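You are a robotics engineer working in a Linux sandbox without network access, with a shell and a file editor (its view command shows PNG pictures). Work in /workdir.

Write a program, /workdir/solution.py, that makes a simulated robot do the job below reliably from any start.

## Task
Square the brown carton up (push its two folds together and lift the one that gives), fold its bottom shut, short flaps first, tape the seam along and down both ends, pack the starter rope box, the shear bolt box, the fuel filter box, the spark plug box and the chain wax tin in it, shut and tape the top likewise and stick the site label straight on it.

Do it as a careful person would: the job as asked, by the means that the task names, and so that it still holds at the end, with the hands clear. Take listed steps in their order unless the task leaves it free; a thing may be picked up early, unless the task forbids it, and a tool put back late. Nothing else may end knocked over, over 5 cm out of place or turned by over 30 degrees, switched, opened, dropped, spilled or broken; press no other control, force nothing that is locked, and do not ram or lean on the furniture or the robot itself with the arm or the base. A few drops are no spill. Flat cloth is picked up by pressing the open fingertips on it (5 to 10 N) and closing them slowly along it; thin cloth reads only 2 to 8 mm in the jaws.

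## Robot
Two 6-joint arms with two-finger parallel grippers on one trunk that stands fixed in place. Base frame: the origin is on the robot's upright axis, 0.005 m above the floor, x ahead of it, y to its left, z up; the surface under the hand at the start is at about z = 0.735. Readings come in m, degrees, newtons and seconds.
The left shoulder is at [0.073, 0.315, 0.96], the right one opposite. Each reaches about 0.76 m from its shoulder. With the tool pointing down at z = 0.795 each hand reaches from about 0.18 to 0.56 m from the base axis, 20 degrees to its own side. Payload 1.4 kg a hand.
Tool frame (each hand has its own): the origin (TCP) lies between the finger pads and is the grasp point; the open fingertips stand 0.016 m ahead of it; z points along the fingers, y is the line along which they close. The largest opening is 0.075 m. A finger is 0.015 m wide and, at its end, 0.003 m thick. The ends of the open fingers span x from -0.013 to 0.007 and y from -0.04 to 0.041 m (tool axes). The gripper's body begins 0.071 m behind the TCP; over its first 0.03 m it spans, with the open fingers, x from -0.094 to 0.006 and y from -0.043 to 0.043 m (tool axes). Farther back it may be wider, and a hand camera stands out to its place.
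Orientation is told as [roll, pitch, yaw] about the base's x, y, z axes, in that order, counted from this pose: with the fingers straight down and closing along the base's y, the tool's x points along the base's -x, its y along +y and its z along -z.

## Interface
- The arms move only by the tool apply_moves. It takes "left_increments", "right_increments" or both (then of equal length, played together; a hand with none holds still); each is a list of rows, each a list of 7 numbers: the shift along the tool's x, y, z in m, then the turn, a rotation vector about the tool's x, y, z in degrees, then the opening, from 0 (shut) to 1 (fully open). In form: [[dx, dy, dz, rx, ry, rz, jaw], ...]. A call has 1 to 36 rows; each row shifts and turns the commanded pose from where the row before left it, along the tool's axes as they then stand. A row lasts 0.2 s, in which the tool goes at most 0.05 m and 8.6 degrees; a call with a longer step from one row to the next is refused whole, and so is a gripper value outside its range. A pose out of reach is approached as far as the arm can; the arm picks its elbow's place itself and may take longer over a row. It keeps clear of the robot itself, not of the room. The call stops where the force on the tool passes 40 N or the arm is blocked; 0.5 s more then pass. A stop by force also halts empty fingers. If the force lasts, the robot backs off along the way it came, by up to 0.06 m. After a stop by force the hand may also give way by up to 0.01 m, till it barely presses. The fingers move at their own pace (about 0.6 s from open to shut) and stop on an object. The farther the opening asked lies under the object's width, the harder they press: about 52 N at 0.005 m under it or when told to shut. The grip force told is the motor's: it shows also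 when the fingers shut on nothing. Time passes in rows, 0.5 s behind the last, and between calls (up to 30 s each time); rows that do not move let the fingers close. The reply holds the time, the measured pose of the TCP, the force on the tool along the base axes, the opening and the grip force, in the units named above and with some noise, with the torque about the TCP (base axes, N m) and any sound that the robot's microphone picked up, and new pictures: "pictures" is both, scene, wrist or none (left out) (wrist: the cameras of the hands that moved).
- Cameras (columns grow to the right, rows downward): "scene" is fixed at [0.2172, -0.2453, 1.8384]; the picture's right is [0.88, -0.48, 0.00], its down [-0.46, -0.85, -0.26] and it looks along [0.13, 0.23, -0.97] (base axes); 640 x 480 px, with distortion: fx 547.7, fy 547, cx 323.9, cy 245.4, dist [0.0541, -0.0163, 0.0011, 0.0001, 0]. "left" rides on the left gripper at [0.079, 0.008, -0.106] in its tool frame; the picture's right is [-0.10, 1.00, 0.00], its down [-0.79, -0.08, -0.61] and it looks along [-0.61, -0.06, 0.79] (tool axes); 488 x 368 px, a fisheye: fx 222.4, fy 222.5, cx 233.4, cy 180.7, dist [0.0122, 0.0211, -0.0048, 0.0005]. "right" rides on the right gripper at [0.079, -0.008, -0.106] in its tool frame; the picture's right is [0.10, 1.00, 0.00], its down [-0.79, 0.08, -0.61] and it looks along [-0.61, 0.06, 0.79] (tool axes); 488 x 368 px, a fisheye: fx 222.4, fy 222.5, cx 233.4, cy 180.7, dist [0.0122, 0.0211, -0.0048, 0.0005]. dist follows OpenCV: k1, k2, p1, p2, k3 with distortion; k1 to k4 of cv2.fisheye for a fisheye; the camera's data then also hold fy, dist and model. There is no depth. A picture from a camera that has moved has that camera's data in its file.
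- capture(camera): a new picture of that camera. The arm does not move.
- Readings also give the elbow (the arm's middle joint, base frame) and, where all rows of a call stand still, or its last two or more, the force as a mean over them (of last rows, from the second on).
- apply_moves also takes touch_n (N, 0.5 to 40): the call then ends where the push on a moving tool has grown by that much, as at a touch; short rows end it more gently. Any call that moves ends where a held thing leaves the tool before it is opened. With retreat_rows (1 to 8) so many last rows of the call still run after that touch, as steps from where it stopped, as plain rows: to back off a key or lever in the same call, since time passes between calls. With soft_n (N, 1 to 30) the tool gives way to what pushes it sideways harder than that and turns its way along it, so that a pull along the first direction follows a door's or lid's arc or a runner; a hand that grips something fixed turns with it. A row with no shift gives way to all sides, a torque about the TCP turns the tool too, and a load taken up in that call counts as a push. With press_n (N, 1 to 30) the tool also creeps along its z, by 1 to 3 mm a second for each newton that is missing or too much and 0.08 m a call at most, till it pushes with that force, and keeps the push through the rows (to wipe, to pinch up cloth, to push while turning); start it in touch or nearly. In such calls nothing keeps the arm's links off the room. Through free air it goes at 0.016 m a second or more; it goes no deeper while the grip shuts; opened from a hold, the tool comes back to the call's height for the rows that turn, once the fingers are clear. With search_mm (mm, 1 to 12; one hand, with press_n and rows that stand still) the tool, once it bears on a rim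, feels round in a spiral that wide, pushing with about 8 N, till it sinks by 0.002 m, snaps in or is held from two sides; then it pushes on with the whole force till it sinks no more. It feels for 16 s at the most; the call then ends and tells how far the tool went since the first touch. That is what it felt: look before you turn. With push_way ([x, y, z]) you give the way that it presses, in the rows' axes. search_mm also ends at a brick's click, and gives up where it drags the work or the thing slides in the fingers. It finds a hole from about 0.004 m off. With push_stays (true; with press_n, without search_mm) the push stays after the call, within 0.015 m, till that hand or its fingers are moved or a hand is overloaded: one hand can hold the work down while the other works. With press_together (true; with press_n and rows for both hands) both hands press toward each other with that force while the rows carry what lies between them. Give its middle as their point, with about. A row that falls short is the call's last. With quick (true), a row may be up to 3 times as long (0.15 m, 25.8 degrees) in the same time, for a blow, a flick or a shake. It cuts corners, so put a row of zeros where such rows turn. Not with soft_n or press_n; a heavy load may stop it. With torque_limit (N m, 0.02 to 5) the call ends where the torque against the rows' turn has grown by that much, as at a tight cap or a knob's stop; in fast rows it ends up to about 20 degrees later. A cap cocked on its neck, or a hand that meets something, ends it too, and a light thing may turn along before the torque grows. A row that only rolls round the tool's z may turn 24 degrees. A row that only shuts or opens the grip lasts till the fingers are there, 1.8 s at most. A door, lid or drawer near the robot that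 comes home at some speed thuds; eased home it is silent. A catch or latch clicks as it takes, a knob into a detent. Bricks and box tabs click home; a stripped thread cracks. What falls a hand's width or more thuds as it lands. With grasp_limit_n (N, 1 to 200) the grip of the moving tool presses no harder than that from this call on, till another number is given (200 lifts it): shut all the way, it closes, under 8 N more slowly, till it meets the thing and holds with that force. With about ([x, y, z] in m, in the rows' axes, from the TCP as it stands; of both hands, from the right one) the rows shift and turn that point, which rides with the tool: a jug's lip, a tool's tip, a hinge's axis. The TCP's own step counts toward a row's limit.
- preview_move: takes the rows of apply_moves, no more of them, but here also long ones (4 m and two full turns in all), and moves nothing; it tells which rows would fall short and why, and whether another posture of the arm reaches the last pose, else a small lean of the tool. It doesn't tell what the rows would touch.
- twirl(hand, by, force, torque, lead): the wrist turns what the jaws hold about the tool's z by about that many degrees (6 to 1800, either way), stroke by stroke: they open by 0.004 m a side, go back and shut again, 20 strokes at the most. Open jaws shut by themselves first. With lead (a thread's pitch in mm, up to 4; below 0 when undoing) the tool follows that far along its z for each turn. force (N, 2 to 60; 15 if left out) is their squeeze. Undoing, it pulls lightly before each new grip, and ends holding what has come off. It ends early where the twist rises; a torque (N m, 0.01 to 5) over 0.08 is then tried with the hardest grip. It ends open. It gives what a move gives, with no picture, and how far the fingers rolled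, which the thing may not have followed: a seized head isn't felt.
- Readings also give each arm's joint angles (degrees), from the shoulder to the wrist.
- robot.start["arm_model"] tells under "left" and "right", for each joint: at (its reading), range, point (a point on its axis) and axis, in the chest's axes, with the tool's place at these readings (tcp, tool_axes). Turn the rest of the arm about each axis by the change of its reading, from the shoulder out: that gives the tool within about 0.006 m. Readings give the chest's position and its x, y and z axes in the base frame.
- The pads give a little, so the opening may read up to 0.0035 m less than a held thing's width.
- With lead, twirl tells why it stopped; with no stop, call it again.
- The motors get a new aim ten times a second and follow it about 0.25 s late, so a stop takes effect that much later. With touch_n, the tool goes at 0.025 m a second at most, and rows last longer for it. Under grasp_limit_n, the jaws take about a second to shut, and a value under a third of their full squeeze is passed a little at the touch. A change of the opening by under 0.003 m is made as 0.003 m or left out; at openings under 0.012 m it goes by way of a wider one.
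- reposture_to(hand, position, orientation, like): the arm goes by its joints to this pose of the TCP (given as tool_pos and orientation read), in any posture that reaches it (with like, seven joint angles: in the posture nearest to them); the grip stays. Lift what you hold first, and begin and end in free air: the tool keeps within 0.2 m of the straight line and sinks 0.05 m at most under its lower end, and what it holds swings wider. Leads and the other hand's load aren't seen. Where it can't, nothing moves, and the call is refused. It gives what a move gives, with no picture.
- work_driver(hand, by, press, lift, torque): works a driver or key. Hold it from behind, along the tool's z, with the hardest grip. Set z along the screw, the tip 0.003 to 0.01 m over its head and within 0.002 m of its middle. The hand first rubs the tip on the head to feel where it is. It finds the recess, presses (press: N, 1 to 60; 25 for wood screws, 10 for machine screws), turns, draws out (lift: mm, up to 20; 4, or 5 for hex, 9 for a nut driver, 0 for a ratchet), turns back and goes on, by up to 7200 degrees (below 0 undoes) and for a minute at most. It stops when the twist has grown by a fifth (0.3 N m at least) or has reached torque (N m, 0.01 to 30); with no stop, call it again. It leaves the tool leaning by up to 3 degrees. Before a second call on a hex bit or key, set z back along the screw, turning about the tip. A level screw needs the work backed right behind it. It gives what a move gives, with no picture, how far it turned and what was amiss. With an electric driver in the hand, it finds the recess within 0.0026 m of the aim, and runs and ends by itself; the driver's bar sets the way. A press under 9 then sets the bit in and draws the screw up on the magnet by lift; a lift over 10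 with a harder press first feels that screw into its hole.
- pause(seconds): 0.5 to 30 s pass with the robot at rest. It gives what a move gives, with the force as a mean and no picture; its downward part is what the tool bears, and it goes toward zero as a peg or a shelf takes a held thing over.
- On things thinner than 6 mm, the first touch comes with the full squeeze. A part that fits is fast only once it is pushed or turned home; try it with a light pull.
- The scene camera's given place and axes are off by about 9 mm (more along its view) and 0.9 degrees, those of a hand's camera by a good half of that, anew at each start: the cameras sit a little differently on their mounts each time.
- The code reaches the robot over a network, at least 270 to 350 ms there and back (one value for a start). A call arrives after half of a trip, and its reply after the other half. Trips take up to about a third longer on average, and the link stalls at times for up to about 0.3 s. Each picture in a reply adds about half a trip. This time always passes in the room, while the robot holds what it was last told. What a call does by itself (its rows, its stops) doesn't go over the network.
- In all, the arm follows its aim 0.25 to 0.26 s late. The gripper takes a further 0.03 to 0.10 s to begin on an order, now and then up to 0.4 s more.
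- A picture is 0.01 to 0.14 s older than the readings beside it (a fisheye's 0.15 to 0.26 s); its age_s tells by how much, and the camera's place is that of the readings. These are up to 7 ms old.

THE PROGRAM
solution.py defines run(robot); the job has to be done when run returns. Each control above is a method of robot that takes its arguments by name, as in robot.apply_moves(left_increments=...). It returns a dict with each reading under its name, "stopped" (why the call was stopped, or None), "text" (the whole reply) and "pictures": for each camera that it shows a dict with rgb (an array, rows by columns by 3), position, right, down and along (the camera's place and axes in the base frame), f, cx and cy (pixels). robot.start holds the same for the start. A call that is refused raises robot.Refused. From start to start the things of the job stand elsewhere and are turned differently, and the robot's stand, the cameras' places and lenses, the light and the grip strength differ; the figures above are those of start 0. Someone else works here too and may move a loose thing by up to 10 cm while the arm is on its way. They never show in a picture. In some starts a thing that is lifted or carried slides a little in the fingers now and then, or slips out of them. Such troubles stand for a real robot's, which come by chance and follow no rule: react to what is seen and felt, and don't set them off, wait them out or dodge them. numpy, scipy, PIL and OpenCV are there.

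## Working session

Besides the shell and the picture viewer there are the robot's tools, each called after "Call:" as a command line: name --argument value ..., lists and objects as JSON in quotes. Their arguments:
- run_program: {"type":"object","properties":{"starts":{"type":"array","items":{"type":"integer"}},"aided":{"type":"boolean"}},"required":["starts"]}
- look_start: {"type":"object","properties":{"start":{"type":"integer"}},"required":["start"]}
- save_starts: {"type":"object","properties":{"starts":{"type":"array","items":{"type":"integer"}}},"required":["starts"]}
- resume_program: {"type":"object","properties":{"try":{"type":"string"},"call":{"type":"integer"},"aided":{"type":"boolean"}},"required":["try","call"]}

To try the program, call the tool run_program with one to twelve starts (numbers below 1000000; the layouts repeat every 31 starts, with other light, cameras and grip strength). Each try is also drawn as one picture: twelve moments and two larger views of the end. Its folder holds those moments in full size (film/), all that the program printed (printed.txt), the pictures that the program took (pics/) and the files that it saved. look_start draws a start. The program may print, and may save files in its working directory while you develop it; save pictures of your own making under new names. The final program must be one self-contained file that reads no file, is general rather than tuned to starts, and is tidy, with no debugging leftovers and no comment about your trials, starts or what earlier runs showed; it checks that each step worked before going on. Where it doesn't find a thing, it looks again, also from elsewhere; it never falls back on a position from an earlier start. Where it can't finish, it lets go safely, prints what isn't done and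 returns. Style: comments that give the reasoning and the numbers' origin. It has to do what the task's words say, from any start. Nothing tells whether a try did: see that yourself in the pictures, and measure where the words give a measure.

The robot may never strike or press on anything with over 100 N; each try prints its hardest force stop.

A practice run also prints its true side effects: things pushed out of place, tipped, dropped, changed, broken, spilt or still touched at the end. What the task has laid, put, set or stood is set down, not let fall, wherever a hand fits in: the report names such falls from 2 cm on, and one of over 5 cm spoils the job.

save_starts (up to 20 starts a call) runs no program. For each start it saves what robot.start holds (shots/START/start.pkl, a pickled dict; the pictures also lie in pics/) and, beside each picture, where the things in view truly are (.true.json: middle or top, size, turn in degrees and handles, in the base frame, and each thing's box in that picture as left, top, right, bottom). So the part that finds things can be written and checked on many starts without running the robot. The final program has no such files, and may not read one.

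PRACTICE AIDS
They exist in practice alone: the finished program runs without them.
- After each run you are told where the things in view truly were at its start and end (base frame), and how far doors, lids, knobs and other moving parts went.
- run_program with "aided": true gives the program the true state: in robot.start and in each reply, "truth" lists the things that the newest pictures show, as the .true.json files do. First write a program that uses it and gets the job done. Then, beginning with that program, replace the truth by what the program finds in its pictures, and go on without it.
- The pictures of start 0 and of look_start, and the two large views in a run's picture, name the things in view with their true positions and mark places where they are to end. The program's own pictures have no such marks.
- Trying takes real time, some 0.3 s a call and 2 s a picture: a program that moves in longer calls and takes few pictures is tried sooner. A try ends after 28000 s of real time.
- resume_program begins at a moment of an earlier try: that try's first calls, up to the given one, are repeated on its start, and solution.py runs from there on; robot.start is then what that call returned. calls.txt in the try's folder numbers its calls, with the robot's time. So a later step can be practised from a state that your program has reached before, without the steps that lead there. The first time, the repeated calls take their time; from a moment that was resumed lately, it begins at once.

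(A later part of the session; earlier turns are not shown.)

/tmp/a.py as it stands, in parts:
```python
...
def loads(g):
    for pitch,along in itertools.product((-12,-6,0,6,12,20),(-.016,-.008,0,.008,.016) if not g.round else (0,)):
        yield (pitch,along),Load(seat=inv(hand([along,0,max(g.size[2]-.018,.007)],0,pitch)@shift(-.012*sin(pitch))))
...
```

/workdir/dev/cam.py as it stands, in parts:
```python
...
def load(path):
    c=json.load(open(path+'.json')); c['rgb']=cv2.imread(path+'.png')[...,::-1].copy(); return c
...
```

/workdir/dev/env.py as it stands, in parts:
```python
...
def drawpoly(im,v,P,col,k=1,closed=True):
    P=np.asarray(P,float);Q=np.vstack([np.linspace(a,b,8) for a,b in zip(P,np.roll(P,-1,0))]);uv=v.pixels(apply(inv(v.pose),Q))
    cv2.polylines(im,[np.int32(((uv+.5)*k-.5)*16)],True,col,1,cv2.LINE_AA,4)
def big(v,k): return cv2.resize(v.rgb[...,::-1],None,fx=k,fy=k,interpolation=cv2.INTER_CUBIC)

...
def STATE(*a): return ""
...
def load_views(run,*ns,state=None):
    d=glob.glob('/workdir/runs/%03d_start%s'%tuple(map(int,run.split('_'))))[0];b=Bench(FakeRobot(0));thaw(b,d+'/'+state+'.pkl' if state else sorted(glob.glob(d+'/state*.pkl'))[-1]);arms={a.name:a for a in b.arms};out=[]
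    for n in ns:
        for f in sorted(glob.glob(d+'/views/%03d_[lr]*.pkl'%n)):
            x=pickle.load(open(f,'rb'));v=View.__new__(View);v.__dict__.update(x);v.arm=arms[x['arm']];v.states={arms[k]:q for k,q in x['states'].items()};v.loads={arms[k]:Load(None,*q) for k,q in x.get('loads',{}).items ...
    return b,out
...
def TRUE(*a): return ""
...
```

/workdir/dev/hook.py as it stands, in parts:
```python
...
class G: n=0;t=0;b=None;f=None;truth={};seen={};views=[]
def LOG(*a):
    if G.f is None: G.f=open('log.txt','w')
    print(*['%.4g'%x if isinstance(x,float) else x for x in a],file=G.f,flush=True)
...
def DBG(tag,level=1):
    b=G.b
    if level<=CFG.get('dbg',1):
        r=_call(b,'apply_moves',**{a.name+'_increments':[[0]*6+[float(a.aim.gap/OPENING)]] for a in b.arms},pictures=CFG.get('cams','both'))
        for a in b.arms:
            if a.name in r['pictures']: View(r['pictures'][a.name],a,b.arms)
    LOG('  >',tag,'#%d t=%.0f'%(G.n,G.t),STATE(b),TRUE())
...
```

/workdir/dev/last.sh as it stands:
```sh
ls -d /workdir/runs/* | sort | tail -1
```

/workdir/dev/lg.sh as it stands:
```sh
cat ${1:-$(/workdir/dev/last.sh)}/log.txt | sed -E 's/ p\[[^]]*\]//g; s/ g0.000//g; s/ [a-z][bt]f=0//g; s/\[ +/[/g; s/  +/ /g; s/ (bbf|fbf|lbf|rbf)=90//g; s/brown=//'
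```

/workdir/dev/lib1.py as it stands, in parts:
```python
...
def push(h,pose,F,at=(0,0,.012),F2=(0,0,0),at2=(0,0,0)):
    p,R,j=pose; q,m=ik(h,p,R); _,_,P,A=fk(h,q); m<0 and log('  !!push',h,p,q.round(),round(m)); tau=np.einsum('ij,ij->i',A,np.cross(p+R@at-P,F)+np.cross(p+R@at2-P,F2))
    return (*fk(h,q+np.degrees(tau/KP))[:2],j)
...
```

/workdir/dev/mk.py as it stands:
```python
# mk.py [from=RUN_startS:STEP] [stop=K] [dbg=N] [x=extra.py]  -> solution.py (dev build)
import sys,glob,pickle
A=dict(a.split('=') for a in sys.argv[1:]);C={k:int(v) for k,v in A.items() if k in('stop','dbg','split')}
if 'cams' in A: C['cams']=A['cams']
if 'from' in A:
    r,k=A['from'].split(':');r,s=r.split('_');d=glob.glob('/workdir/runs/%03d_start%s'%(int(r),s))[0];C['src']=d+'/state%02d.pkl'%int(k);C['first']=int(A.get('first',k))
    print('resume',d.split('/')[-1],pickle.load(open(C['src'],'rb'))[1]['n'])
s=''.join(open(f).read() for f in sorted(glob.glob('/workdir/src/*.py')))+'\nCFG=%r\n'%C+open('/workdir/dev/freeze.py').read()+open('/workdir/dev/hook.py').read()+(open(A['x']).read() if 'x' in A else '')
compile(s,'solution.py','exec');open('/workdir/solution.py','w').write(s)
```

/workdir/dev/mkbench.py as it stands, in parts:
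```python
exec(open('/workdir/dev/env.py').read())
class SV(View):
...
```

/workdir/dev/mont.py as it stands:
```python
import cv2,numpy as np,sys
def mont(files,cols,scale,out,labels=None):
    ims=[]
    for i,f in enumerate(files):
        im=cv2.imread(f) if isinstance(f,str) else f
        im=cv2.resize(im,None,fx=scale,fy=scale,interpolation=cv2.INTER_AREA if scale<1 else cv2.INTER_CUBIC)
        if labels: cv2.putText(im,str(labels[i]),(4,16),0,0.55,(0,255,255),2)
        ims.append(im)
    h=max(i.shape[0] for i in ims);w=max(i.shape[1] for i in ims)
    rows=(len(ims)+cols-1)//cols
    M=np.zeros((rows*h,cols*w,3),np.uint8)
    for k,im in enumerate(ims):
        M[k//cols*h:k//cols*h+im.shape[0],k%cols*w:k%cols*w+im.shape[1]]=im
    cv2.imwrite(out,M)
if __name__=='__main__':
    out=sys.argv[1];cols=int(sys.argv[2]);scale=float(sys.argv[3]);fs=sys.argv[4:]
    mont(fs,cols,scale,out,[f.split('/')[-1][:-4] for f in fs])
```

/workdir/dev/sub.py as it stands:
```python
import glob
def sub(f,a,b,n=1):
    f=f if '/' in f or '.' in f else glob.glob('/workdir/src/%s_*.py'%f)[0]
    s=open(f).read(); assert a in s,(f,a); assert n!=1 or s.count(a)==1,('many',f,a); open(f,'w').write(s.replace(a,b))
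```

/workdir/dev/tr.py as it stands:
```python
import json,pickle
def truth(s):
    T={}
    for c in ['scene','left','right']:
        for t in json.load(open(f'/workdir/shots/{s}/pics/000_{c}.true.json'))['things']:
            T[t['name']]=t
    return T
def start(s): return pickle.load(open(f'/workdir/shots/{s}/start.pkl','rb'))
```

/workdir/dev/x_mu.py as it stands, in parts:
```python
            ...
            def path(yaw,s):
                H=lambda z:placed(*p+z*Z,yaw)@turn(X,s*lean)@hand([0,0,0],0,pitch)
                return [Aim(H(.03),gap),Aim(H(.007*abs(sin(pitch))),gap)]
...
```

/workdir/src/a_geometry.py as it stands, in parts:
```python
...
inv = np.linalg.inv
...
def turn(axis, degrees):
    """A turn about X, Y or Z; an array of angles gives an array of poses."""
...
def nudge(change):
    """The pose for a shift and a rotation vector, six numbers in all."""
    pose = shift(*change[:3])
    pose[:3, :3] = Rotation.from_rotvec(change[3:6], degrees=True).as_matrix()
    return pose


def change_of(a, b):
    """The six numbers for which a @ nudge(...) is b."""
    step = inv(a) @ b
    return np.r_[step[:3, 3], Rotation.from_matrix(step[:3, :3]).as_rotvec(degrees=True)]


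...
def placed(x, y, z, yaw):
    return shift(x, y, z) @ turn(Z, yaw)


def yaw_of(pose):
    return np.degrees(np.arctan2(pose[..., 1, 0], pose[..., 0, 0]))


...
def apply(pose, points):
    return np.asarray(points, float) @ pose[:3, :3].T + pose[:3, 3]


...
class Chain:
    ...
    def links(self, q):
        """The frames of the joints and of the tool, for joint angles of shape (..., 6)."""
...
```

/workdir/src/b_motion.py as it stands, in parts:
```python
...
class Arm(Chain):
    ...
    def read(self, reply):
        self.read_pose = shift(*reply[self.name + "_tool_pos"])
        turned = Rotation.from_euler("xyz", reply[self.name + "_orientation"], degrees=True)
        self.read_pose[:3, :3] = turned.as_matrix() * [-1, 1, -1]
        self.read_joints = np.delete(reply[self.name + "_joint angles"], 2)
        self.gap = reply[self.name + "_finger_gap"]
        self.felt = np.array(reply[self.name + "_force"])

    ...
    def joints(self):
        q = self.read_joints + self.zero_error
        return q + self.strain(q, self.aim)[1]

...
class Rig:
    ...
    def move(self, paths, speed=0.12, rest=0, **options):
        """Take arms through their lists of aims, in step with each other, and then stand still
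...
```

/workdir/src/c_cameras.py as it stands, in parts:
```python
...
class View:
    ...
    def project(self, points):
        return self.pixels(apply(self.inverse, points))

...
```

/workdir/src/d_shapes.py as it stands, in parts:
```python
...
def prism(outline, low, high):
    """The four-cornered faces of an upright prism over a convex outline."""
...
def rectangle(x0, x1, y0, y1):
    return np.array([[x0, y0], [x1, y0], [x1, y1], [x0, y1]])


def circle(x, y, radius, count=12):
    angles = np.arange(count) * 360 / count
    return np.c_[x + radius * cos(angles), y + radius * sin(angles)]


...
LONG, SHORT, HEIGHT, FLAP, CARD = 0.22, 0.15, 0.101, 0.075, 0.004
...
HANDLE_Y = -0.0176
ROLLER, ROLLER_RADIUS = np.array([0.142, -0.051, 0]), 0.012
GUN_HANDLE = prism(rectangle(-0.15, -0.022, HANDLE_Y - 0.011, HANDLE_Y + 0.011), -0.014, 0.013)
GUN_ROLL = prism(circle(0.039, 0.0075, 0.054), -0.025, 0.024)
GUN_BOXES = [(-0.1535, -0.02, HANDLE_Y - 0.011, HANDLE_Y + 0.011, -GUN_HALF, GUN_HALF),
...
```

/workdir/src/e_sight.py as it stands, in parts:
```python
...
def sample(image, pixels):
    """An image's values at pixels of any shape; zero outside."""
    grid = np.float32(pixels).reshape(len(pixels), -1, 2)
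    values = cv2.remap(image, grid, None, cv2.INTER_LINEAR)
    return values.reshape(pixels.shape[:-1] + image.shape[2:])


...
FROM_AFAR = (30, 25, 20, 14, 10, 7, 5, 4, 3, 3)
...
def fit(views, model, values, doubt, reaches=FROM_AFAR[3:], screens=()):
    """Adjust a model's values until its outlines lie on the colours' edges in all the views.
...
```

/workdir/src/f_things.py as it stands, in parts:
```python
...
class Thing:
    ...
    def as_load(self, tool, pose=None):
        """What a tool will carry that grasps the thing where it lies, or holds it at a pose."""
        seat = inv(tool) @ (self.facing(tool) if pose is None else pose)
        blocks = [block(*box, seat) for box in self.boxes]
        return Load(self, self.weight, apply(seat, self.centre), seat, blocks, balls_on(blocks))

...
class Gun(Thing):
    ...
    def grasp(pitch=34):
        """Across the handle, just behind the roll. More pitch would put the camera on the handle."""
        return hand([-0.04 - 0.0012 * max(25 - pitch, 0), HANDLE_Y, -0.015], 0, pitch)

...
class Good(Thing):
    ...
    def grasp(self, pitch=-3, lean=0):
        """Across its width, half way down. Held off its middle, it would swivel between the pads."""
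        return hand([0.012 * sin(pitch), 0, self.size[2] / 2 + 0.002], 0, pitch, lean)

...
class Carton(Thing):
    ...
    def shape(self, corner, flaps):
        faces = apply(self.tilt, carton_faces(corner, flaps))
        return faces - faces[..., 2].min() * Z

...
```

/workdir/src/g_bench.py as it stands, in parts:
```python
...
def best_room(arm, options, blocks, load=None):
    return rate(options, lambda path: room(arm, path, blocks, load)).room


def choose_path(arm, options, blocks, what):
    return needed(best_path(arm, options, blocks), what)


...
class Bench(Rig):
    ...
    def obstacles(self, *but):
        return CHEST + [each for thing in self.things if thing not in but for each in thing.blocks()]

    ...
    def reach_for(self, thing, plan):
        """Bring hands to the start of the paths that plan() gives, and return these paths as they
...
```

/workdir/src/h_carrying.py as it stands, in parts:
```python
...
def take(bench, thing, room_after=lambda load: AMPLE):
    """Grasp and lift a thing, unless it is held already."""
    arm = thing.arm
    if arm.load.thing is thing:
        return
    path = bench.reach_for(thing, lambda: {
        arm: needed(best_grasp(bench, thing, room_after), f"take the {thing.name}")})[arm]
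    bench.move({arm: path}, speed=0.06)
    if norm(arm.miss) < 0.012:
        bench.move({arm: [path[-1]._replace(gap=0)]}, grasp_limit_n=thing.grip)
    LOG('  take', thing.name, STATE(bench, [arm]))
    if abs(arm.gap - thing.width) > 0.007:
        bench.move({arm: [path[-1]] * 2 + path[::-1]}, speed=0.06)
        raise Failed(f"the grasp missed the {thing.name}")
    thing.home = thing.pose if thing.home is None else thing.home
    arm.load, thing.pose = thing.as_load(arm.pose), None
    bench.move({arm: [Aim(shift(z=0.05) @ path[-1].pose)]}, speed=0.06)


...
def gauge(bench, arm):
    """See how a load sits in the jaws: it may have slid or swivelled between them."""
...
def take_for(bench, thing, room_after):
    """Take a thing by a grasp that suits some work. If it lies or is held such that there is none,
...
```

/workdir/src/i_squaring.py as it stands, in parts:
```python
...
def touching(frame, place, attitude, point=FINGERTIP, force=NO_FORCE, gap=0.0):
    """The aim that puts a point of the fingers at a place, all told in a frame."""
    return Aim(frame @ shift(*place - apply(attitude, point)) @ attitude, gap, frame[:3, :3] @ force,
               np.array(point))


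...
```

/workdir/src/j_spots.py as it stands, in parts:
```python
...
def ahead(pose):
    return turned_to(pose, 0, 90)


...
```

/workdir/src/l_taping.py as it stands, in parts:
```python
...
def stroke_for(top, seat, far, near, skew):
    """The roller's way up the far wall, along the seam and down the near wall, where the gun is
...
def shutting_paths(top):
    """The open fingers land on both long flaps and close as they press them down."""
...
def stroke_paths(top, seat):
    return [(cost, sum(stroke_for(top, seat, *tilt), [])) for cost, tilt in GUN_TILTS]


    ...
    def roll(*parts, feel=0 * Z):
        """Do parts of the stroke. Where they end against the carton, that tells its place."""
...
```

View /workdir/v/a.png

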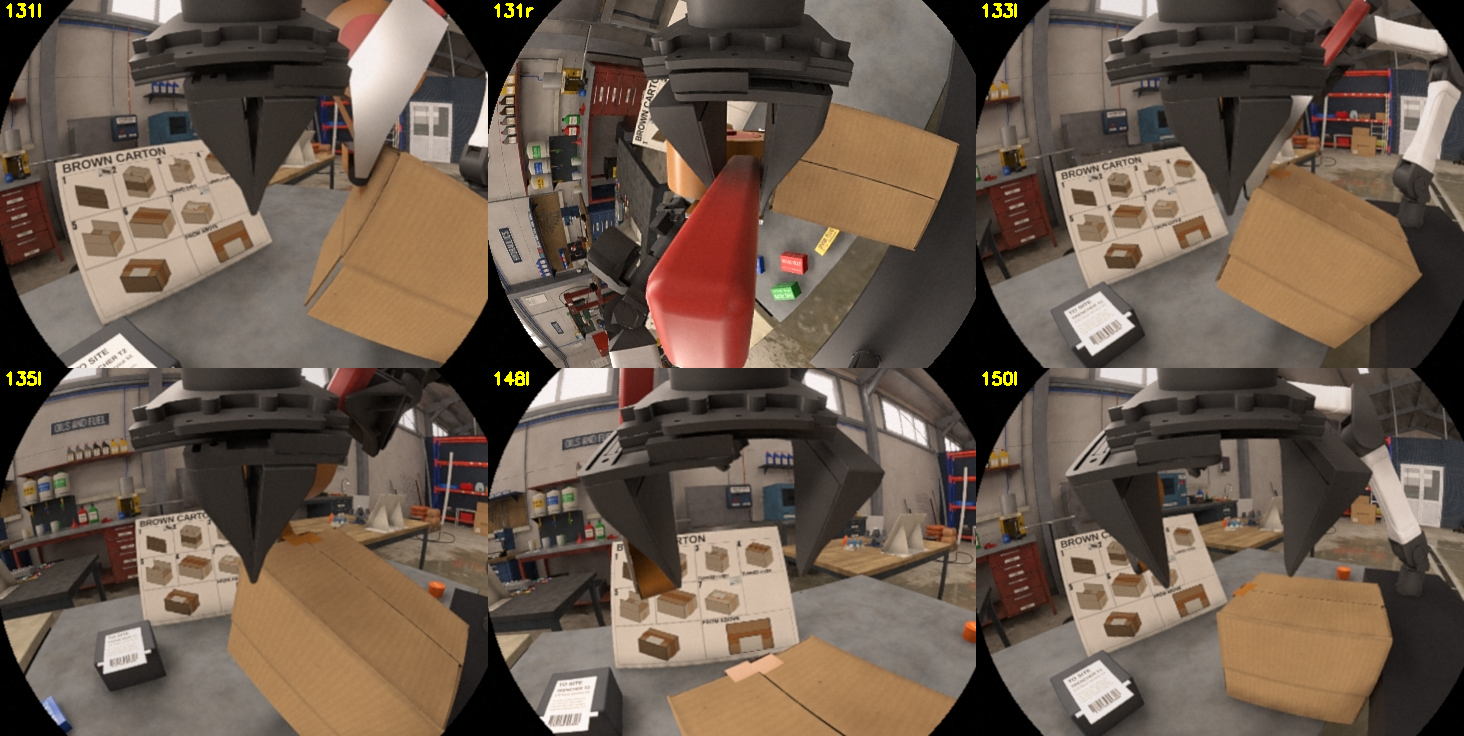

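```bash
cd /workdir && cat > /tmp/t2.py <<'E'
exec(open('/workdir/dev/env.py').read())
def handle(x0,x1,hw,z0,z1,r):
    c=r*.586
    o=np.array([[-hw+c,z0],[hw-c,z0],[hw,z0+c],[hw,z1-c],[hw-c,z1],[-hw+c,z1],[-hw,z1-c],[-hw,z0+c]])+[HANDLE_Y,0]
    return prism(o,x0,x1)[...,[2,0,1]]
S=[]
for run,ns,st in (('103_29',(118,148),'state05'),('82_20',(85,),'state05'),('82_20',(224,249),'state15')):
    b,V=load_views(run,*ns,state=st)
    for v in V:
        if v.arm is b.right:
            seat=v.loads.pop(v.arm).seat;S.append((v,v.arm.links(v.joints(v.arm))[-1],seat));print(run,v.n,change_of(Gun.grasp(),inv(seat))*[1e3,1e3,1e3,1,1,1])
ims=[];k=1.5
for H in ((-.1535,-.022,.011,-.015,.015,.006),(-.1535,-.022,.011,-.0135,.0135,.006),(-.151,-.022,.011,-.015,.015,.005),(-.151,-.022,.011,-.016,.016,.005)):
  F=np.vstack([handle(*H),prism(circle(0.039,0.0075,0.0555,16),-.025,.025)]);print(H)
  for v,P,seat in S:
    seat=inv(Gun.grasp())
    pose=lambda u:P@nudge(u)@seat
    f=fit([v],lambda u:{'gun':apply(pose(u),F)},[0]*6,[.006,.002,.006,1,6,1],FROM_AFAR)
    print(v.n,f.values*[1e3,1e3,1e3,1,1,1],'%.2f %d'%(f.match,f.shown),'roller',(apply(inv(pose(np.zeros(6)))@pose(f.values),ROLLER)-ROLLER)*1e3)
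    if len(ims)<5:
        im=big(v,k)
        for q in apply(pose(f.values),F): drawpoly(im,v,q,(255,255,0),k)
        ims.append(im[::-1,::-1][100:,180:520].copy())
mont(ims[::2]+ims[1:2],4,1,'/workdir/v/a.png',list('abcde'))
E
python3 /tmp/t2.py
```

```text
103_29 118 [ 3.178  3.672 -0.071 -0.147  0.102  0.123]
103_29 148 [-0.689  3.677  5.203 -0.141 -5.203  0.13 ]
82_20 85 [ 4.144  1.619 -0.862  0.179  0.655  0.376]
82_20 224 [ 3.214  1.601 -0.906 -0.164  0.231  0.299]
82_20 249 [ 3.214  1.601 -0.906 -0.164  0.231  0.299]
(-0.1535, -0.022, 0.011, -0.015, 0.015, 0.006)
118 [-4.122  1.36   6.046 -0.239  2.912  0.131] 0.78 314 roller [  6.65    1.458 -12.567]
148 [-4.304  0.319 -1.991  0.228  5.947 -0.08 ] 0.77 410 roller [  1.578   0.082 -15.596]
85 [-3.712  0.481  0.465  0.005  0.503  0.127] 0.72 195 roller [ 3.282  0.122 -0.024]
224 [-4.641  2.492  3.346  0.096  0.346  0.351] 0.82 210 roller [ 5.521  1.342 -1.401]
249 [-4.325  2.03   2.796  0.058  0.372  0.285] 0.91 198 roller [ 4.998  1.132 -1.203]
(-0.1535, -0.022, 0.011, -0.0135, 0.0135, 0.006)
118 [-4.346  1.414  5.425 -0.212  3.226  0.147] 0.78 345 roller [  6.425   1.42  -12.964]
148 [-4.34   0.294 -1.928  0.231  5.93  -0.064] 0.78 418 roller [  1.641   0.01  -15.575]
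85 [-2.822  1.239 -0.487  0.334  0.272  0.566] 0.75 189 roller [ 1.678 -0.946  1.054]
224 [-5.064  2.39   2.945  0.117  0.975  0.284] 0.75 226 roller [ 5.669  1.386 -2.896]
249 [-5.07   2.297  2.819  0.121  0.935  0.285] 0.69 241 roller [ 5.602  1.285 -2.653]
(-0.151, -0.022, 0.011, -0.015, 0.015, 0.005)
118 [-2.767  1.214  5.634 -0.193  2.786  0.343] 0.77 323 roller [  5.194   0.644 -12.612]
148 [-4.613  0.564  2.238 -0.138  4.703 -0.155] 0.70 275 roller [  4.693   1.253 -14.957]
85 [-2.695  1.313  0.774  0.236 -0.672  0.483] 0.88 200 roller [ 2.316 -0.461  3.057]
224 [-3.403  2.457  2.579  0.198 -0.314  0.49 ] 0.84 211 roller [3.942 0.732 0.746]
249 [-3.285  2.226  2.312  0.195 -0.265  0.466] 0.89 198 roller [3.711 0.573 0.743]
(-0.151, -0.022, 0.011, -0.016, 0.016, 0.005)
118 [-2.403  1.228  5.791 -0.053  2.812  0.293] 0.71 280 roller [  4.957   0.526 -12.945]
148 [-4.831  0.46  -1.367  0.114  5.852 -0.138] 0.81 405 roller [  2.457   0.603 -15.546]
85 [-2.936  1.454  1.596  0.199 -0.939  0.471] 0.88 203 roller [ 2.973 -0.223  3.385]
224 [-3.106  2.353  2.808  0.182 -0.674  0.51 ] 0.85 210 roller [3.798 0.599 1.572]
249 [-3.169  2.284  2.701  0.164 -0.643  0.463] 0.86 226 roller [3.823 0.696 1.6  ]
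```

View /workdir/v/a.png

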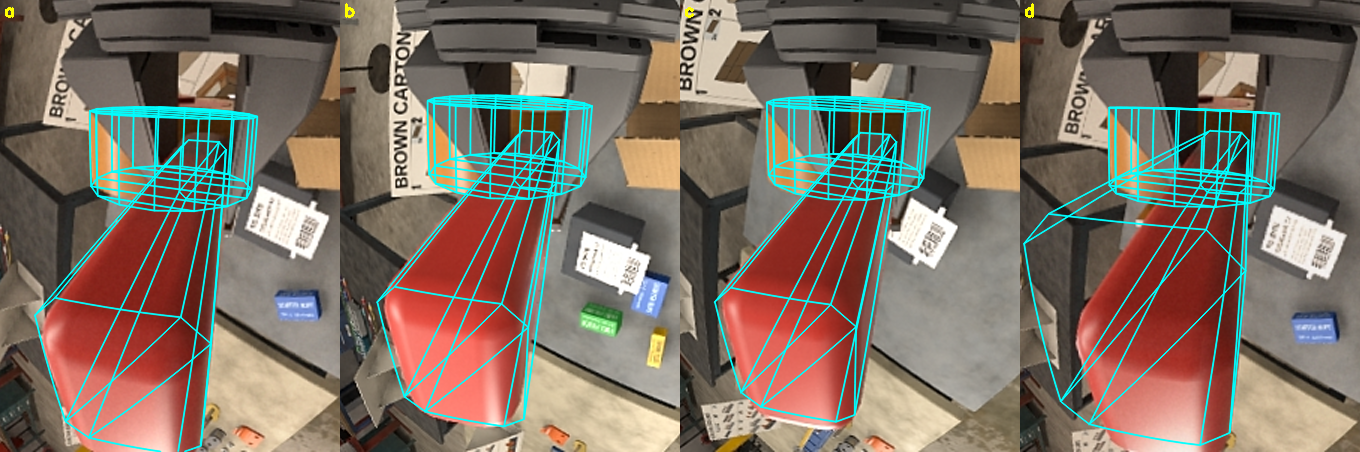

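```bash
cd /workdir && cat > /tmp/e.py <<'E'
exec(open('/workdir/dev/sub.py').read())
sub('d','''GUN_HANDLE = prism(rectangle(-0.15, -0.022, HANDLE_Y - 0.011, HANDLE_Y + 0.011), -0.014, 0.013)
GUN_ROLL = prism(circle(0.039, 0.0075, 0.054), -0.025, 0.024)''','''HANDLE_SECTION = np.array([[0.008, -0.015], [0.011, -0.012], [0.011, 0.012], [0.008, 0.015]])  # one half
GUN_HANDLE = np.roll(prism(np.r_[HANDLE_SECTION, -HANDLE_SECTION] + [HANDLE_Y, 0], -0.1515, -0.022), 1, -1)
GUN_ROLL = prism(circle(0.039, 0.0075, 0.055, 16), -0.025, 0.024)''')
sub('h','''    arm.load, thing.pose = thing.as_load(arm.pose), None
''','''    # As far as the hand has missed its aim along the jaws' line, they have centred the thing.
    missed = nudge(change_of(path[-1].pose, arm.pose) * [1, 0, 1, 0, 1, 0])
    arm.load, thing.pose = thing.as_load(path[-1].pose @ missed), None
''')
E
python3 /tmp/e.py; cat > dev/x_a.py <<'E'
def persist(step,b,*a): return step(b,*a)
def extra(bench):
    left, right = bench.arms;carton = bench.carton
    blocks = bench.obstacles(carton, bench.gun)
    take_for(bench, bench.gun, lambda load: best_room(right, stroke_paths(ahead(carton.top), load.seat), blocks, load))
    tilt=(12,48,8)
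    shut = bench.reach_for(carton, lambda: {left: choose_path(left, shutting_paths(ahead(carton.top)), blocks, "hold the flaps shut"),right: stroke_for(ahead(carton.top), right.load.seat, *tilt).start})[left]
    gauge(bench, right)
    top = ahead(carton.top)
    bench.move({left: shut}, speed=0.05, grasp_limit_n=200);LOG('   shut', STATE(bench, [left]), TRUE(), top[:3,3], yaw_of(top))
    seat=right.load.seat
    def at(x, z, slant, yaw=0.0, push=(0, 0)):
        attitude = turn(Z, yaw) @ turn(X, 90) @ turn(Z, slant - 90) @ inv(seat)
        return touching(top, [x, 0, z], attitude, apply(seat, ROLLER), [push[0], 0, push[1]], None)
    def go(*aims):
        r=bench.move({right:list(aims)},speed=.045);LOG('#%d'%G.n,(apply(inv(top)@right.pose@seat,ROLLER)*1e3).round().astype(int),r['heard'],STATE(bench,[right]));return r
    S=stroke_for(top,seat,*tilt);wall=.126;level=.014
    go(*S.start[:4]);go(*S.start[4:]);DBG('start')
    for z in np.arange(-.040,0,.006): go(at(wall-.002,z,np.interp(z,[-.046,-.025,-.005],[12,13,17]),-8,(-6.5,0)))
    go(*S.far_wall[2:],at(.075,level+.012,24),at(.075,level,24),at(.075,level,24,0,(0,-4)));DBG('top')
    for x in list(np.arange(.079,.108,.004))+[.08]+list(np.arange(.075,.035,-.005)): go(at(x,level,24,0,(0,-4)))
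    DBG('end')
E
python3 dev/mk.py from=103_29:5 stop=5 x=dev/x_a.py
```

```text
resume 103_start29 110
```

Call:
resume_program --try "103_start29" --call 110 --aided true

```text
start 29: the program ran to its end; ended at 467 s after 40 calls; force stops 0; side effects: sp carton back bottom is still touched; sp carton front bottom is still touched; sp gun is still touched; picture: runs/104_start29/film.png
truly, at the start (base frame, m): brown carton middle [0.372, -0.087, 0.75], turned -88.0 degrees; starter rope box middle [0.488, 0.338, 0.76], turned -155.0 degrees; brown carton inside top [0.327, -0.088, 0.826], turned -88.0 degrees; shear bolt box middle [0.358, 0.243, 0.763], turned -155.0 degrees; fuel filter box middle [0.391, 0.119, 0.767], turned -26.0 degrees; spark plug box middle [0.298, 0.126, 0.761], turned -99.0 degrees; chain wax tin middle [0.219, -0.616, 0.765], turned -48.0 degrees; site label middle [0.538, 0.153, 0.823], turned -97.0 degrees; brown carton front bottom flap middle [0.283, -0.089, 0.75], turned to 0.0 degrees (shut 90.0, open 0.0); brown carton left bottom flap middle [0.286, -0.054, 0.756], turned to 0.0 degrees (shut 90.0, open 0.0); brown carton back bottom flap middle [0.288, -0.239, 0.759], turned to 0.0 degrees (shut 90.0, open 0.0); brown carton left wall middle [0.371, -0.052, 0.756], turned to 2.0 degrees (shut 90.0, open 0.0); brown carton back wall middle [0.376, -0.236, 0.759], turned to 178.0 degrees (shut 90.0, open 0.0); brown carton front top flap middle [0.461, -0.084, 0.75], turned to 0.0 degrees (shut 90.0, open 0.0); brown carton left top flap middle [0.456, -0.049, 0.756], turned to 0.0 degrees (shut 90.0, open 0.0); brown carton back top flap middle [0.465, -0.234, 0.759], turned to 0.0 degrees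 (shut 90.0, open 0.0)
truly, at the end (base frame, m): brown carton middle [0.399, 0.03, 0.874], turned -168.0 degrees; starter rope box middle [0.488, 0.338, 0.76], turned -155.0 degrees; brown carton inside top [0.415, -0.046, 0.919], turned -168.0 degrees; shear bolt box middle [0.358, 0.243, 0.763], turned -155.0 degrees; fuel filter box middle [0.345, 0.344, 0.767], turned 45.0 degrees; spark plug box middle [0.298, 0.126, 0.761], turned -99.0 degrees; chain wax tin middle [0.219, -0.616, 0.765], turned -48.0 degrees; site label middle [0.538, 0.153, 0.823], turned -97.0 degrees; brown carton right bottom flap middle [0.342, -0.061, 0.913], turned to 102.1 degrees (shut 90.0, open 0.0); brown carton front bottom flap middle [0.407, -0.008, 0.924], turned to 91.1 degrees (shut 90.0, open 0.0); brown carton back bottom flap middle [0.423, -0.084, 0.924], turned to 91.0 degrees (shut 90.0, open 0.0); brown carton right wall middle [0.306, -0.068, 0.874], turned to 90.0 degrees (shut 90.0, open 0.0); red tape gun middle [0.451, -0.038, 1.087], turned 8.0 degrees; brown carton back wall middle [0.431, -0.121, 0.874], turned to 90.0 degrees (shut 90.0, open 0.0); brown carton left bottom flap middle [0.488, -0.031, 0.913], turned to 101.5 degrees (shut 90.0, open 0.0); brown carton right top flap middle [0.305, -0.068, 0.789], turned to -0.0 degrees (shut 90.0, open 0.0)
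truly, parts that move: brown carton front bottom flap turns from 90 (shut) to 0 (open) degrees: 0 at the start, -1.5 to 91.1 on the way, 91.1 at the end; brown carton left bottom flap turns from 90 (shut) to 0 (open) degrees: 0 at the start, 0 to 166.1 on the way, 101.5 at the end; brown carton back bottom flap turns from 90 (shut) to 0 (open) degrees: 0 at the start, -0.3 to 91 on the way, 91 at the end; brown carton left wall turns from 90 (shut) to 0 (open) degrees: 2 at the start, 2 to 87.6 on the way, 87.6 at the end; brown carton back wall turns from 90 (shut) to 0 (open) degrees: 178 at the start, 90 to 178 on the way, 90 at the end; brown carton front top flap turns from 90 (shut) to 0 (open) degrees: 0 at the start, 0 to 1.4 on the way, 1.4 at the end; brown carton left top flap turns from 90 (shut) to 0 (open) degrees: 0 at the start, 0 to 0 on the way, -0 at the end; brown carton back top flap turns from 90 (shut) to 0 (open) degrees: 0 at the start, 0 to 1.2 on the way, 1.2 at the end
```

```bash
cd /workdir && sh dev/lg.sh | cut -c1-200
```

```text
 fit #112 tape gun [0.395 -0.497] [-3] m0.83 526 d[3 0 0] 
 take tape gun |r e[-3 3 -1] 1d F[1 1 2] g21
 fit #118 carton [0.41 -0.045] [-167 88 54 107 52 102] m0.86 1076 d[0 0 0] bbf=52 fbf=52 lbf=100 lw=87 rbf=99 [0.403, 0.032] -167
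 gauge #119 tape gun [-4.97 7.807 3.602] 0.758 258.6 [1.232 1.682 0.599]
 shut |l e[0 0 1] 1d F[1 0 20] g34 bbf=91 fbf=91 lbf=100 rbf=101 [0.4, 0.03] -168 [0.41 -0.045 0.176] 13.04
#121 [130 1 -45] |r e[6 2 1] 1d F[-7 0 -7] g21
#122 [127 3 -48] rip |r e[2 4 -2] 0d F[8 1 -3] g21
 > start #123 t=432 |l e[1 0 2] 0d F[0 0 20] g34 |r e[2 4 -2] 0d F[8 1 -2] g21 bbf=91 fbf=91 lbf=100 rbf=101 [0.4, 0.03] -168
#124 [127 3 -42] |r e[2 3 -2] 0d F[-1 1 -9] g21
#125 [127 3 -36] |r e[2 3 -2] 0d F[2 1 -8] g21
#126 [127 3 -31] rip |r e[2 3 -3] 0d F[12 2 -3] g21
#127 [127 2 -30] |r e[2 3 -8] 0d F[12 1 -2] g21
#128 [126 2 -19] |r e[1 2 -3] 0d F[8 1 -3] g21
#129 [125 3 -14] |r e[1 3 -4] 1d F[14 2 -2] g21
#130 [125 3 -8] rip |r e[0 3 -4] 1d F[11 2 -2] g21
#131 [76 3 15] rip |r e[1 3 1] 1d F[-1 0 0] g21
 > top #132 t=445 |l e[1 1 1] 0d F[0 -1 19] g34 |r e[0 3 1] 1d F[2 0 2] g21 bbf=91 fbf=91 lbf=101 rbf=101 [0.399, 0.03] -168
#133 [77 2 14] |r e[-2 2 0] 1d F[-6 -1 -4] g21
#134 [79 2 16] |r e[-4 1 2] 1d F[-3 0 -3] g21
#135 [81 3 15] |r e[-7 1 1] 1d F[-4 0 -3] g21
#136 [85 3 14] |r e[-6 1 0] 1d F[-4 0 -3] g21
#137 [88 2 15] |r e[-7 1 1] 1d F[1 0 0] g21
#138 [93 3 14] rip |r e[-6 1 0] 1d F[-5 0 -3] g21
#139 [98 3 14] |r e[-5 2 0] 1d F[-8 0 -3] g21
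#140 [102 2 14] |r e[-5 1 0] 1d F[-8 -1 -3] g21
#141 [87 3 15] rip |r e[6 4 1] 1d F[2 1 1] g21
#142 [81 2 16] |r e[5 3 2] 1d F[4 0 3] g21
#143 [76 3 15] |r e[5 4 1] 1d F[4 0 4] g21
#144 [71 2 16] |r e[5 4 2] 1d F[5 1 3] g21
#145 [66 2 16] rip |r e[5 3 2] 1d F[1 -1 1] g21
#146 [62 2 16] |r e[6 3 2] 1d F[6 0 4] g21
#147 [56 2 16] |r e[6 3 2] 1d F[3 0 3] g21
#148 [51 2 16] rip |r e[5 3 2] 1d F[4 0 3] g21
#149 [47 2 16] |r e[6 3 2] 1d F[3 -1 2] g21
 > end #150 t=466 |l e[1 1 1] 0d F[0 -1 19] g34 |r e[6 3 1] 1d F[3 0 2] g21 bbf=91 fbf=91 lbf=101 rbf=102 [0.399, 0.03] -168
== END #150 t=466
```

```bash
cd /workdir && python3 dev/vw.py 104_29 123,132,150 0 lrs 500 1.5
```

```text
(no output)
```

View /workdir/v/a.png

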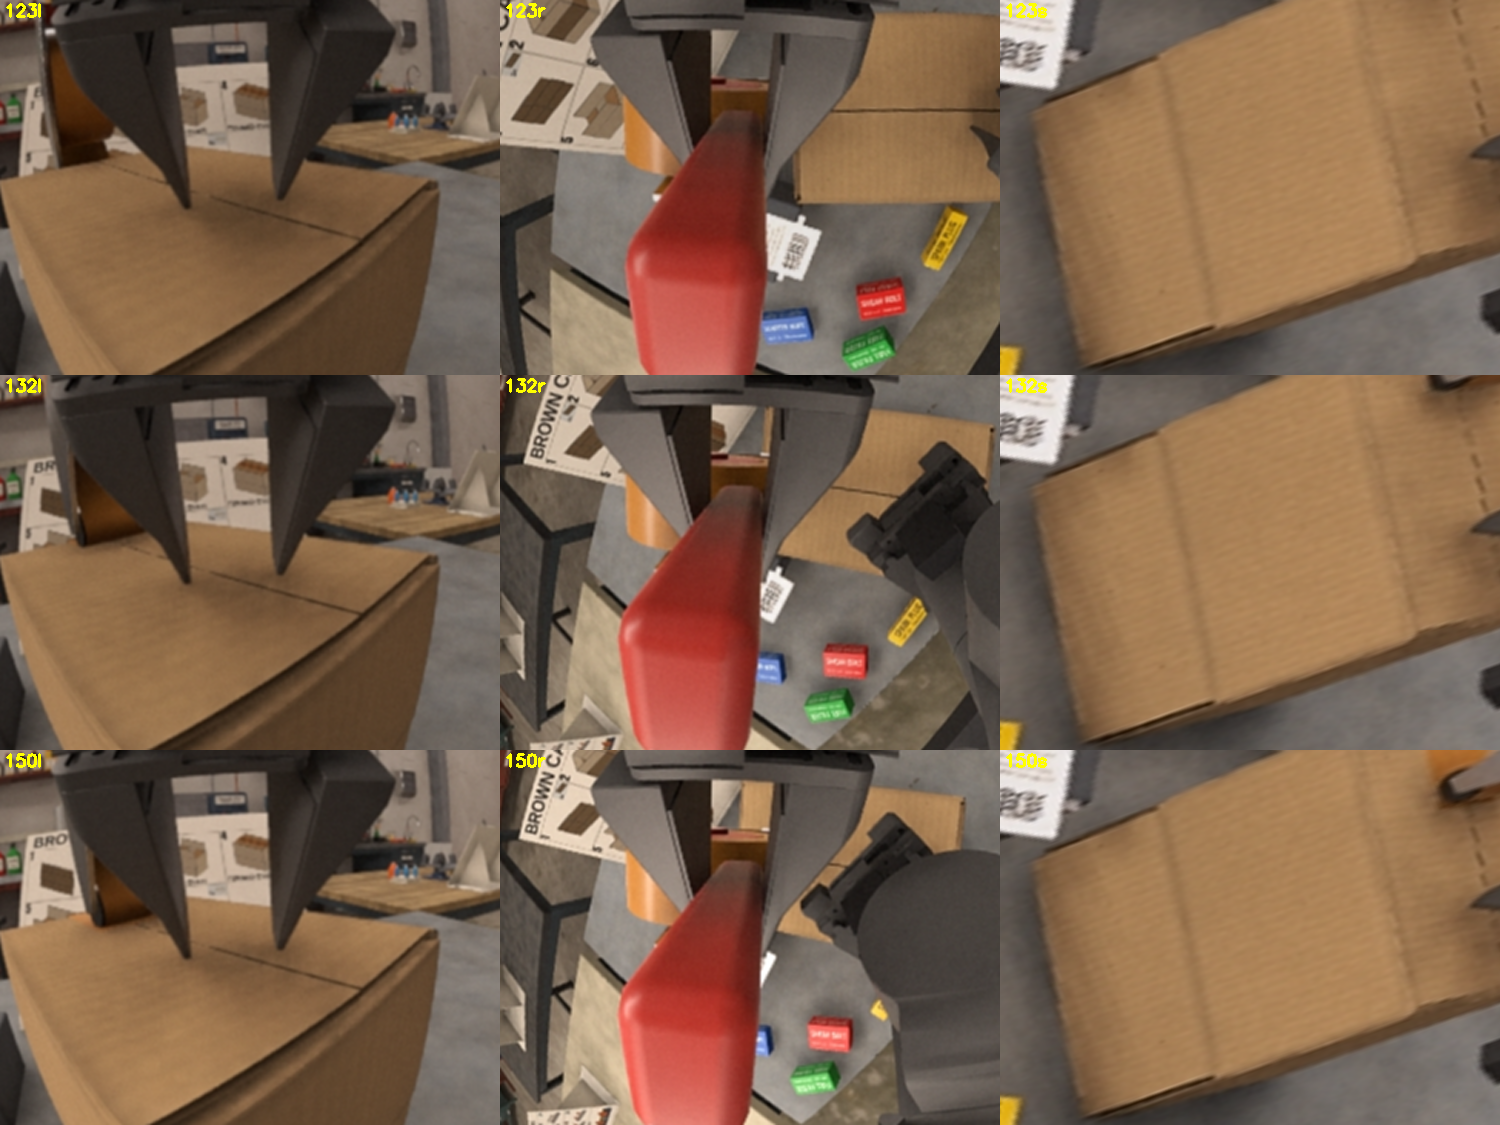

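```bash
cd /workdir && python3 - <<'E'
s=open('dev/x_a.py').read()
a=s.index("    go(*S.start[:4])")
s=s[:a]+'''    go(*S.start);go(*S.far_wall[:1]);go(*S.far_wall[1:2]);go(*S.far_wall[2:])
    up=at(.11,level+.045,28);go(up);DBG('a')
    for x in (.07,.09,.03):
        go(at(x,level+.012,24),at(x,level,24),*[at(x,level,24,0,(0,-4))]*3);go(at(x,level,24),at(x,level+.012,24),up);DBG('top')
'''
open('dev/x_a.py','w').write(s)
E
python3 dev/mk.py from=103_29:5 stop=5 x=dev/x_a.py
```

```text
resume 103_start29 110
```

Call:
resume_program --try "103_start29" --call 110 --aided true

```text
start 29: the program ran to its end; ended at 463 s after 25 calls; force stops 0; side effects: sp carton back bottom is still touched; sp carton front bottom is still touched; sp gun is still touched; picture: runs/105_start29/film.png
truly, at the start (base frame, m): brown carton middle [0.372, -0.087, 0.75], turned -88.0 degrees; starter rope box middle [0.488, 0.338, 0.76], turned -155.0 degrees; brown carton inside top [0.327, -0.088, 0.826], turned -88.0 degrees; shear bolt box middle [0.358, 0.243, 0.763], turned -155.0 degrees; fuel filter box middle [0.391, 0.119, 0.767], turned -26.0 degrees; spark plug box middle [0.298, 0.126, 0.761], turned -99.0 degrees; chain wax tin middle [0.219, -0.616, 0.765], turned -48.0 degrees; site label middle [0.538, 0.153, 0.823], turned -97.0 degrees; brown carton front bottom flap middle [0.283, -0.089, 0.75], turned to 0.0 degrees (shut 90.0, open 0.0); brown carton left bottom flap middle [0.286, -0.054, 0.756], turned to 0.0 degrees (shut 90.0, open 0.0); brown carton back bottom flap middle [0.288, -0.239, 0.759], turned to 0.0 degrees (shut 90.0, open 0.0); brown carton left wall middle [0.371, -0.052, 0.756], turned to 2.0 degrees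 (shut 90.0, open 0.0); brown carton back wall middle [0.376, -0.236, 0.759], turned to 178.0 degrees (shut 90.0, open 0.0); brown carton front top flap middle [0.461, -0.084, 0.75], turned to 0.0 degrees (shut 90.0, open 0.0); brown carton left top flap middle [0.456, -0.049, 0.756], turned to 0.0 degrees (shut 90.0, open 0.0); brown carton back top flap middle [0.465, -0.234, 0.759], turned to 0.0 degrees (shut 90.0, open 0.0)
truly, at the end (base frame, m): brown carton middle [0.399, 0.028, 0.874], turned -169.0 degrees; starter rope box middle [0.488, 0.338, 0.76], turned -155.0 degrees; brown carton inside top [0.414, -0.047, 0.919], turned -169.0 degrees; shear bolt box middle [0.358, 0.243, 0.763], turned -155.0 degrees; fuel filter box middle [0.345, 0.344, 0.767], turned 45.0 degrees; spark plug box middle [0.298, 0.126, 0.761], turned -99.0 degrees; chain wax tin middle [0.219, -0.616, 0.765], turned -48.0 degrees; site label middle [0.538, 0.153, 0.823], turned -97.0 degrees; brown carton right bottom flap middle [0.341, -0.061, 0.912], turned to 104.0 degrees (shut 90.0, open 0.0); brown carton front bottom flap middle [0.406, -0.009, 0.924], turned to 91.0 degrees (shut 90.0, open 0.0); brown carton back bottom flap middle [0.423, -0.085, 0.924], turned to 90.9 degrees (shut 90.0, open 0.0); red tape gun middle [0.501, -0.02, 1.133], turned 12.0 degrees; brown carton right wall middle [0.305, -0.069, 0.874], turned to 90.8 degrees (shut 90.0, open 0.0); brown carton back wall middle [0.431, -0.122, 0.874], turned to 89.2 degrees (shut 90.0, open 0.0); brown carton left bottom flap middle [0.488, -0.033, 0.914], turned to 101.1 degrees (shut 90.0, open 0.0); brown carton right top flap middle [0.305, -0.069, 0.789], turned to -0.0 degrees (shut 90.0, open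 0.0)
truly, parts that move: brown carton front bottom flap turns from 90 (shut) to 0 (open) degrees: 0 at the start, 0 to 91 on the way, 91 at the end; brown carton left bottom flap turns from 90 (shut) to 0 (open) degrees: 0 at the start, 0 to 101.1 on the way, 101.1 at the end; brown carton back bottom flap turns from 90 (shut) to 0 (open) degrees: 0 at the start, 0 to 90.9 on the way, 90.9 at the end; brown carton left wall turns from 90 (shut) to 0 (open) degrees: 2 at the start, 2 to 87.6 on the way, 87.6 at the end; brown carton back wall turns from 90 (shut) to 0 (open) degrees: 178 at the start, 89.2 to 178 on the way, 89.2 at the end; brown carton front top flap turns from 90 (shut) to 0 (open) degrees: 0 at the start, 0 to 1.4 on the way, 1.4 at the end; brown carton left top flap turns from 90 (shut) to 0 (open) degrees: 0 at the start, 0 to 0 on the way, 0 at the end; brown carton back top flap turns from 90 (shut) to 0 (open) degrees: 0 at the start, 0 to 0.9 on the way, 0.9 at the end
```

```bash
cd /workdir && sh dev/lg.sh | cut -c1-120; cat > dev/top.py <<'E'
# top.py RUN_START state n1,n2 [x y yaw z]: views rectified onto the carton's top plane
import sys;exec(open('/workdir/dev/env.py').read())
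a=sys.argv;b,V=load_views(a[1],*map(int,a[3].split(',')),state=a[2]);top=ahead(b.carton.top) if len(a)<5 else placed(float(a[4]),float(a[5]),float(a[7]),float(a[6]))
g=np.dstack(np.meshgrid(np.arange(-.14,.14,.0006),np.arange(.09,-.09,-.0006)));P=apply(top,np.dstack([g,np.full(g.shape[:2],CARD)]));ims=[]
for v in V:
    im=np.ascontiguousarray(sample(v.rgb,v.project(P))[...,::-1])
    for x in np.arange(-.114,.115,.019): cv2.line(im,(int((x+.14)/.0006),70),(int((x+.14)/.0006),90),(255,0,0),1)
    ims.append(im)
mont(ims,min(3,len(ims)),1,'/workdir/v/a.png',['%d%s'%(v.n,v.arm.name[0]) for v in V])
E
ls runs/105_start29/views
```

```text
 fit #112 tape gun [0.395 -0.497] [-3] m0.84 535 d[2 0 0] 
 take tape gun |r e[-2 3 -1] 0d F[1 0 2] g21
 fit #118 carton [0.41 -0.046] [-167 88 54 102 52 103] m0.84 976 d[0 0 0] bbf=52 fbf=52 lbf=100 lw=87 rbf=99 [0.403, 0.0
 gauge #119 tape gun [-3.28 2.34 1.134] 0.544 240.2 [1.419 1.756 0.821]
 shut |l e[-1 0 2] 0d F[-2 1 19] g34 fbf=91 lbf=100 rbf=102 [0.399, 0.028] -169 [0.41 -0.046 0.176] 12.98
#121 [127 3 -46] rip |r e[2 4 0] 0d F[7 1 -3] g21
#122 [126 3 -29] rip |r e[1 3 -4] 0d F[5 1 -6] g21
#123 [125 2 -10] rip |r e[0 2 -5] 1d F[10 1 -2] g21
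#124 [125 1 22] |r e[-1 1 -4] 1d F[6 1 -2] g21
#125 [111 0 54] |r e[1 1 -5] 1d F[-1 1 -6] g21
 > a #126 t=438 |l e[1 0 3] 0d F[-1 2 20] g34 |r e[1 1 -5] 1d F[0 1 -5] g21 fbf=91 lbf=100 rbf=103 [0.399, 0.028] -169
#127 [70 2 13] rip |r e[-1 2 -1] 1d F[4 0 5] g21
#128 [109 2 59] |r e[-1 1 0] 0d F[-8 0 -9] g21
 > top #129 t=446 |l e[1 0 3] 1d F[-2 1 20] g34 |r e[-2 2 1] 0d F[-5 -1 -8] g21 fbf=91 lbf=101 rbf=103 [0.399, 0.028] -1
#130 [90 3 13] rip |r e[0 3 -1] 1d F[4 0 4] g21
#131 [110 2 59] |r e[-1 2 0] 0d F[-6 0 -8] g21
 > top #132 t=453 |l e[0 0 3] 1d F[-1 1 20] g34 |r e[-1 3 0] 0d F[-4 1 -7] g21 fbf=91 lbf=101 rbf=103 [0.399, 0.028] -16
#133 [32 -1 12] snap, rip |r e[3 0 -2] 1d F[0 0 1] g21
#134 [110 1 59] |r e[0 1 0] 0d F[-6 0 -9] g21
 > top #135 t=462 |l e[0 0 3] 1d F[0 0 20] g34 |r e[0 1 0] 0d F[-4 0 -7] g21 fbf=91 lbf=101 rbf=104 [0.399, 0.028] -169
== END #135 t=462
112_right.pkl
118_left.pkl
118_right.pkl
119_right.pkl
126_left.pkl
126_right.pkl
126_scene.pkl
129_left.pkl
129_right.pkl
129_scene.pkl
132_left.pkl
132_right.pkl
132_scene.pkl
135_left.pkl
135_right.pkl
135_scene.pkl
```

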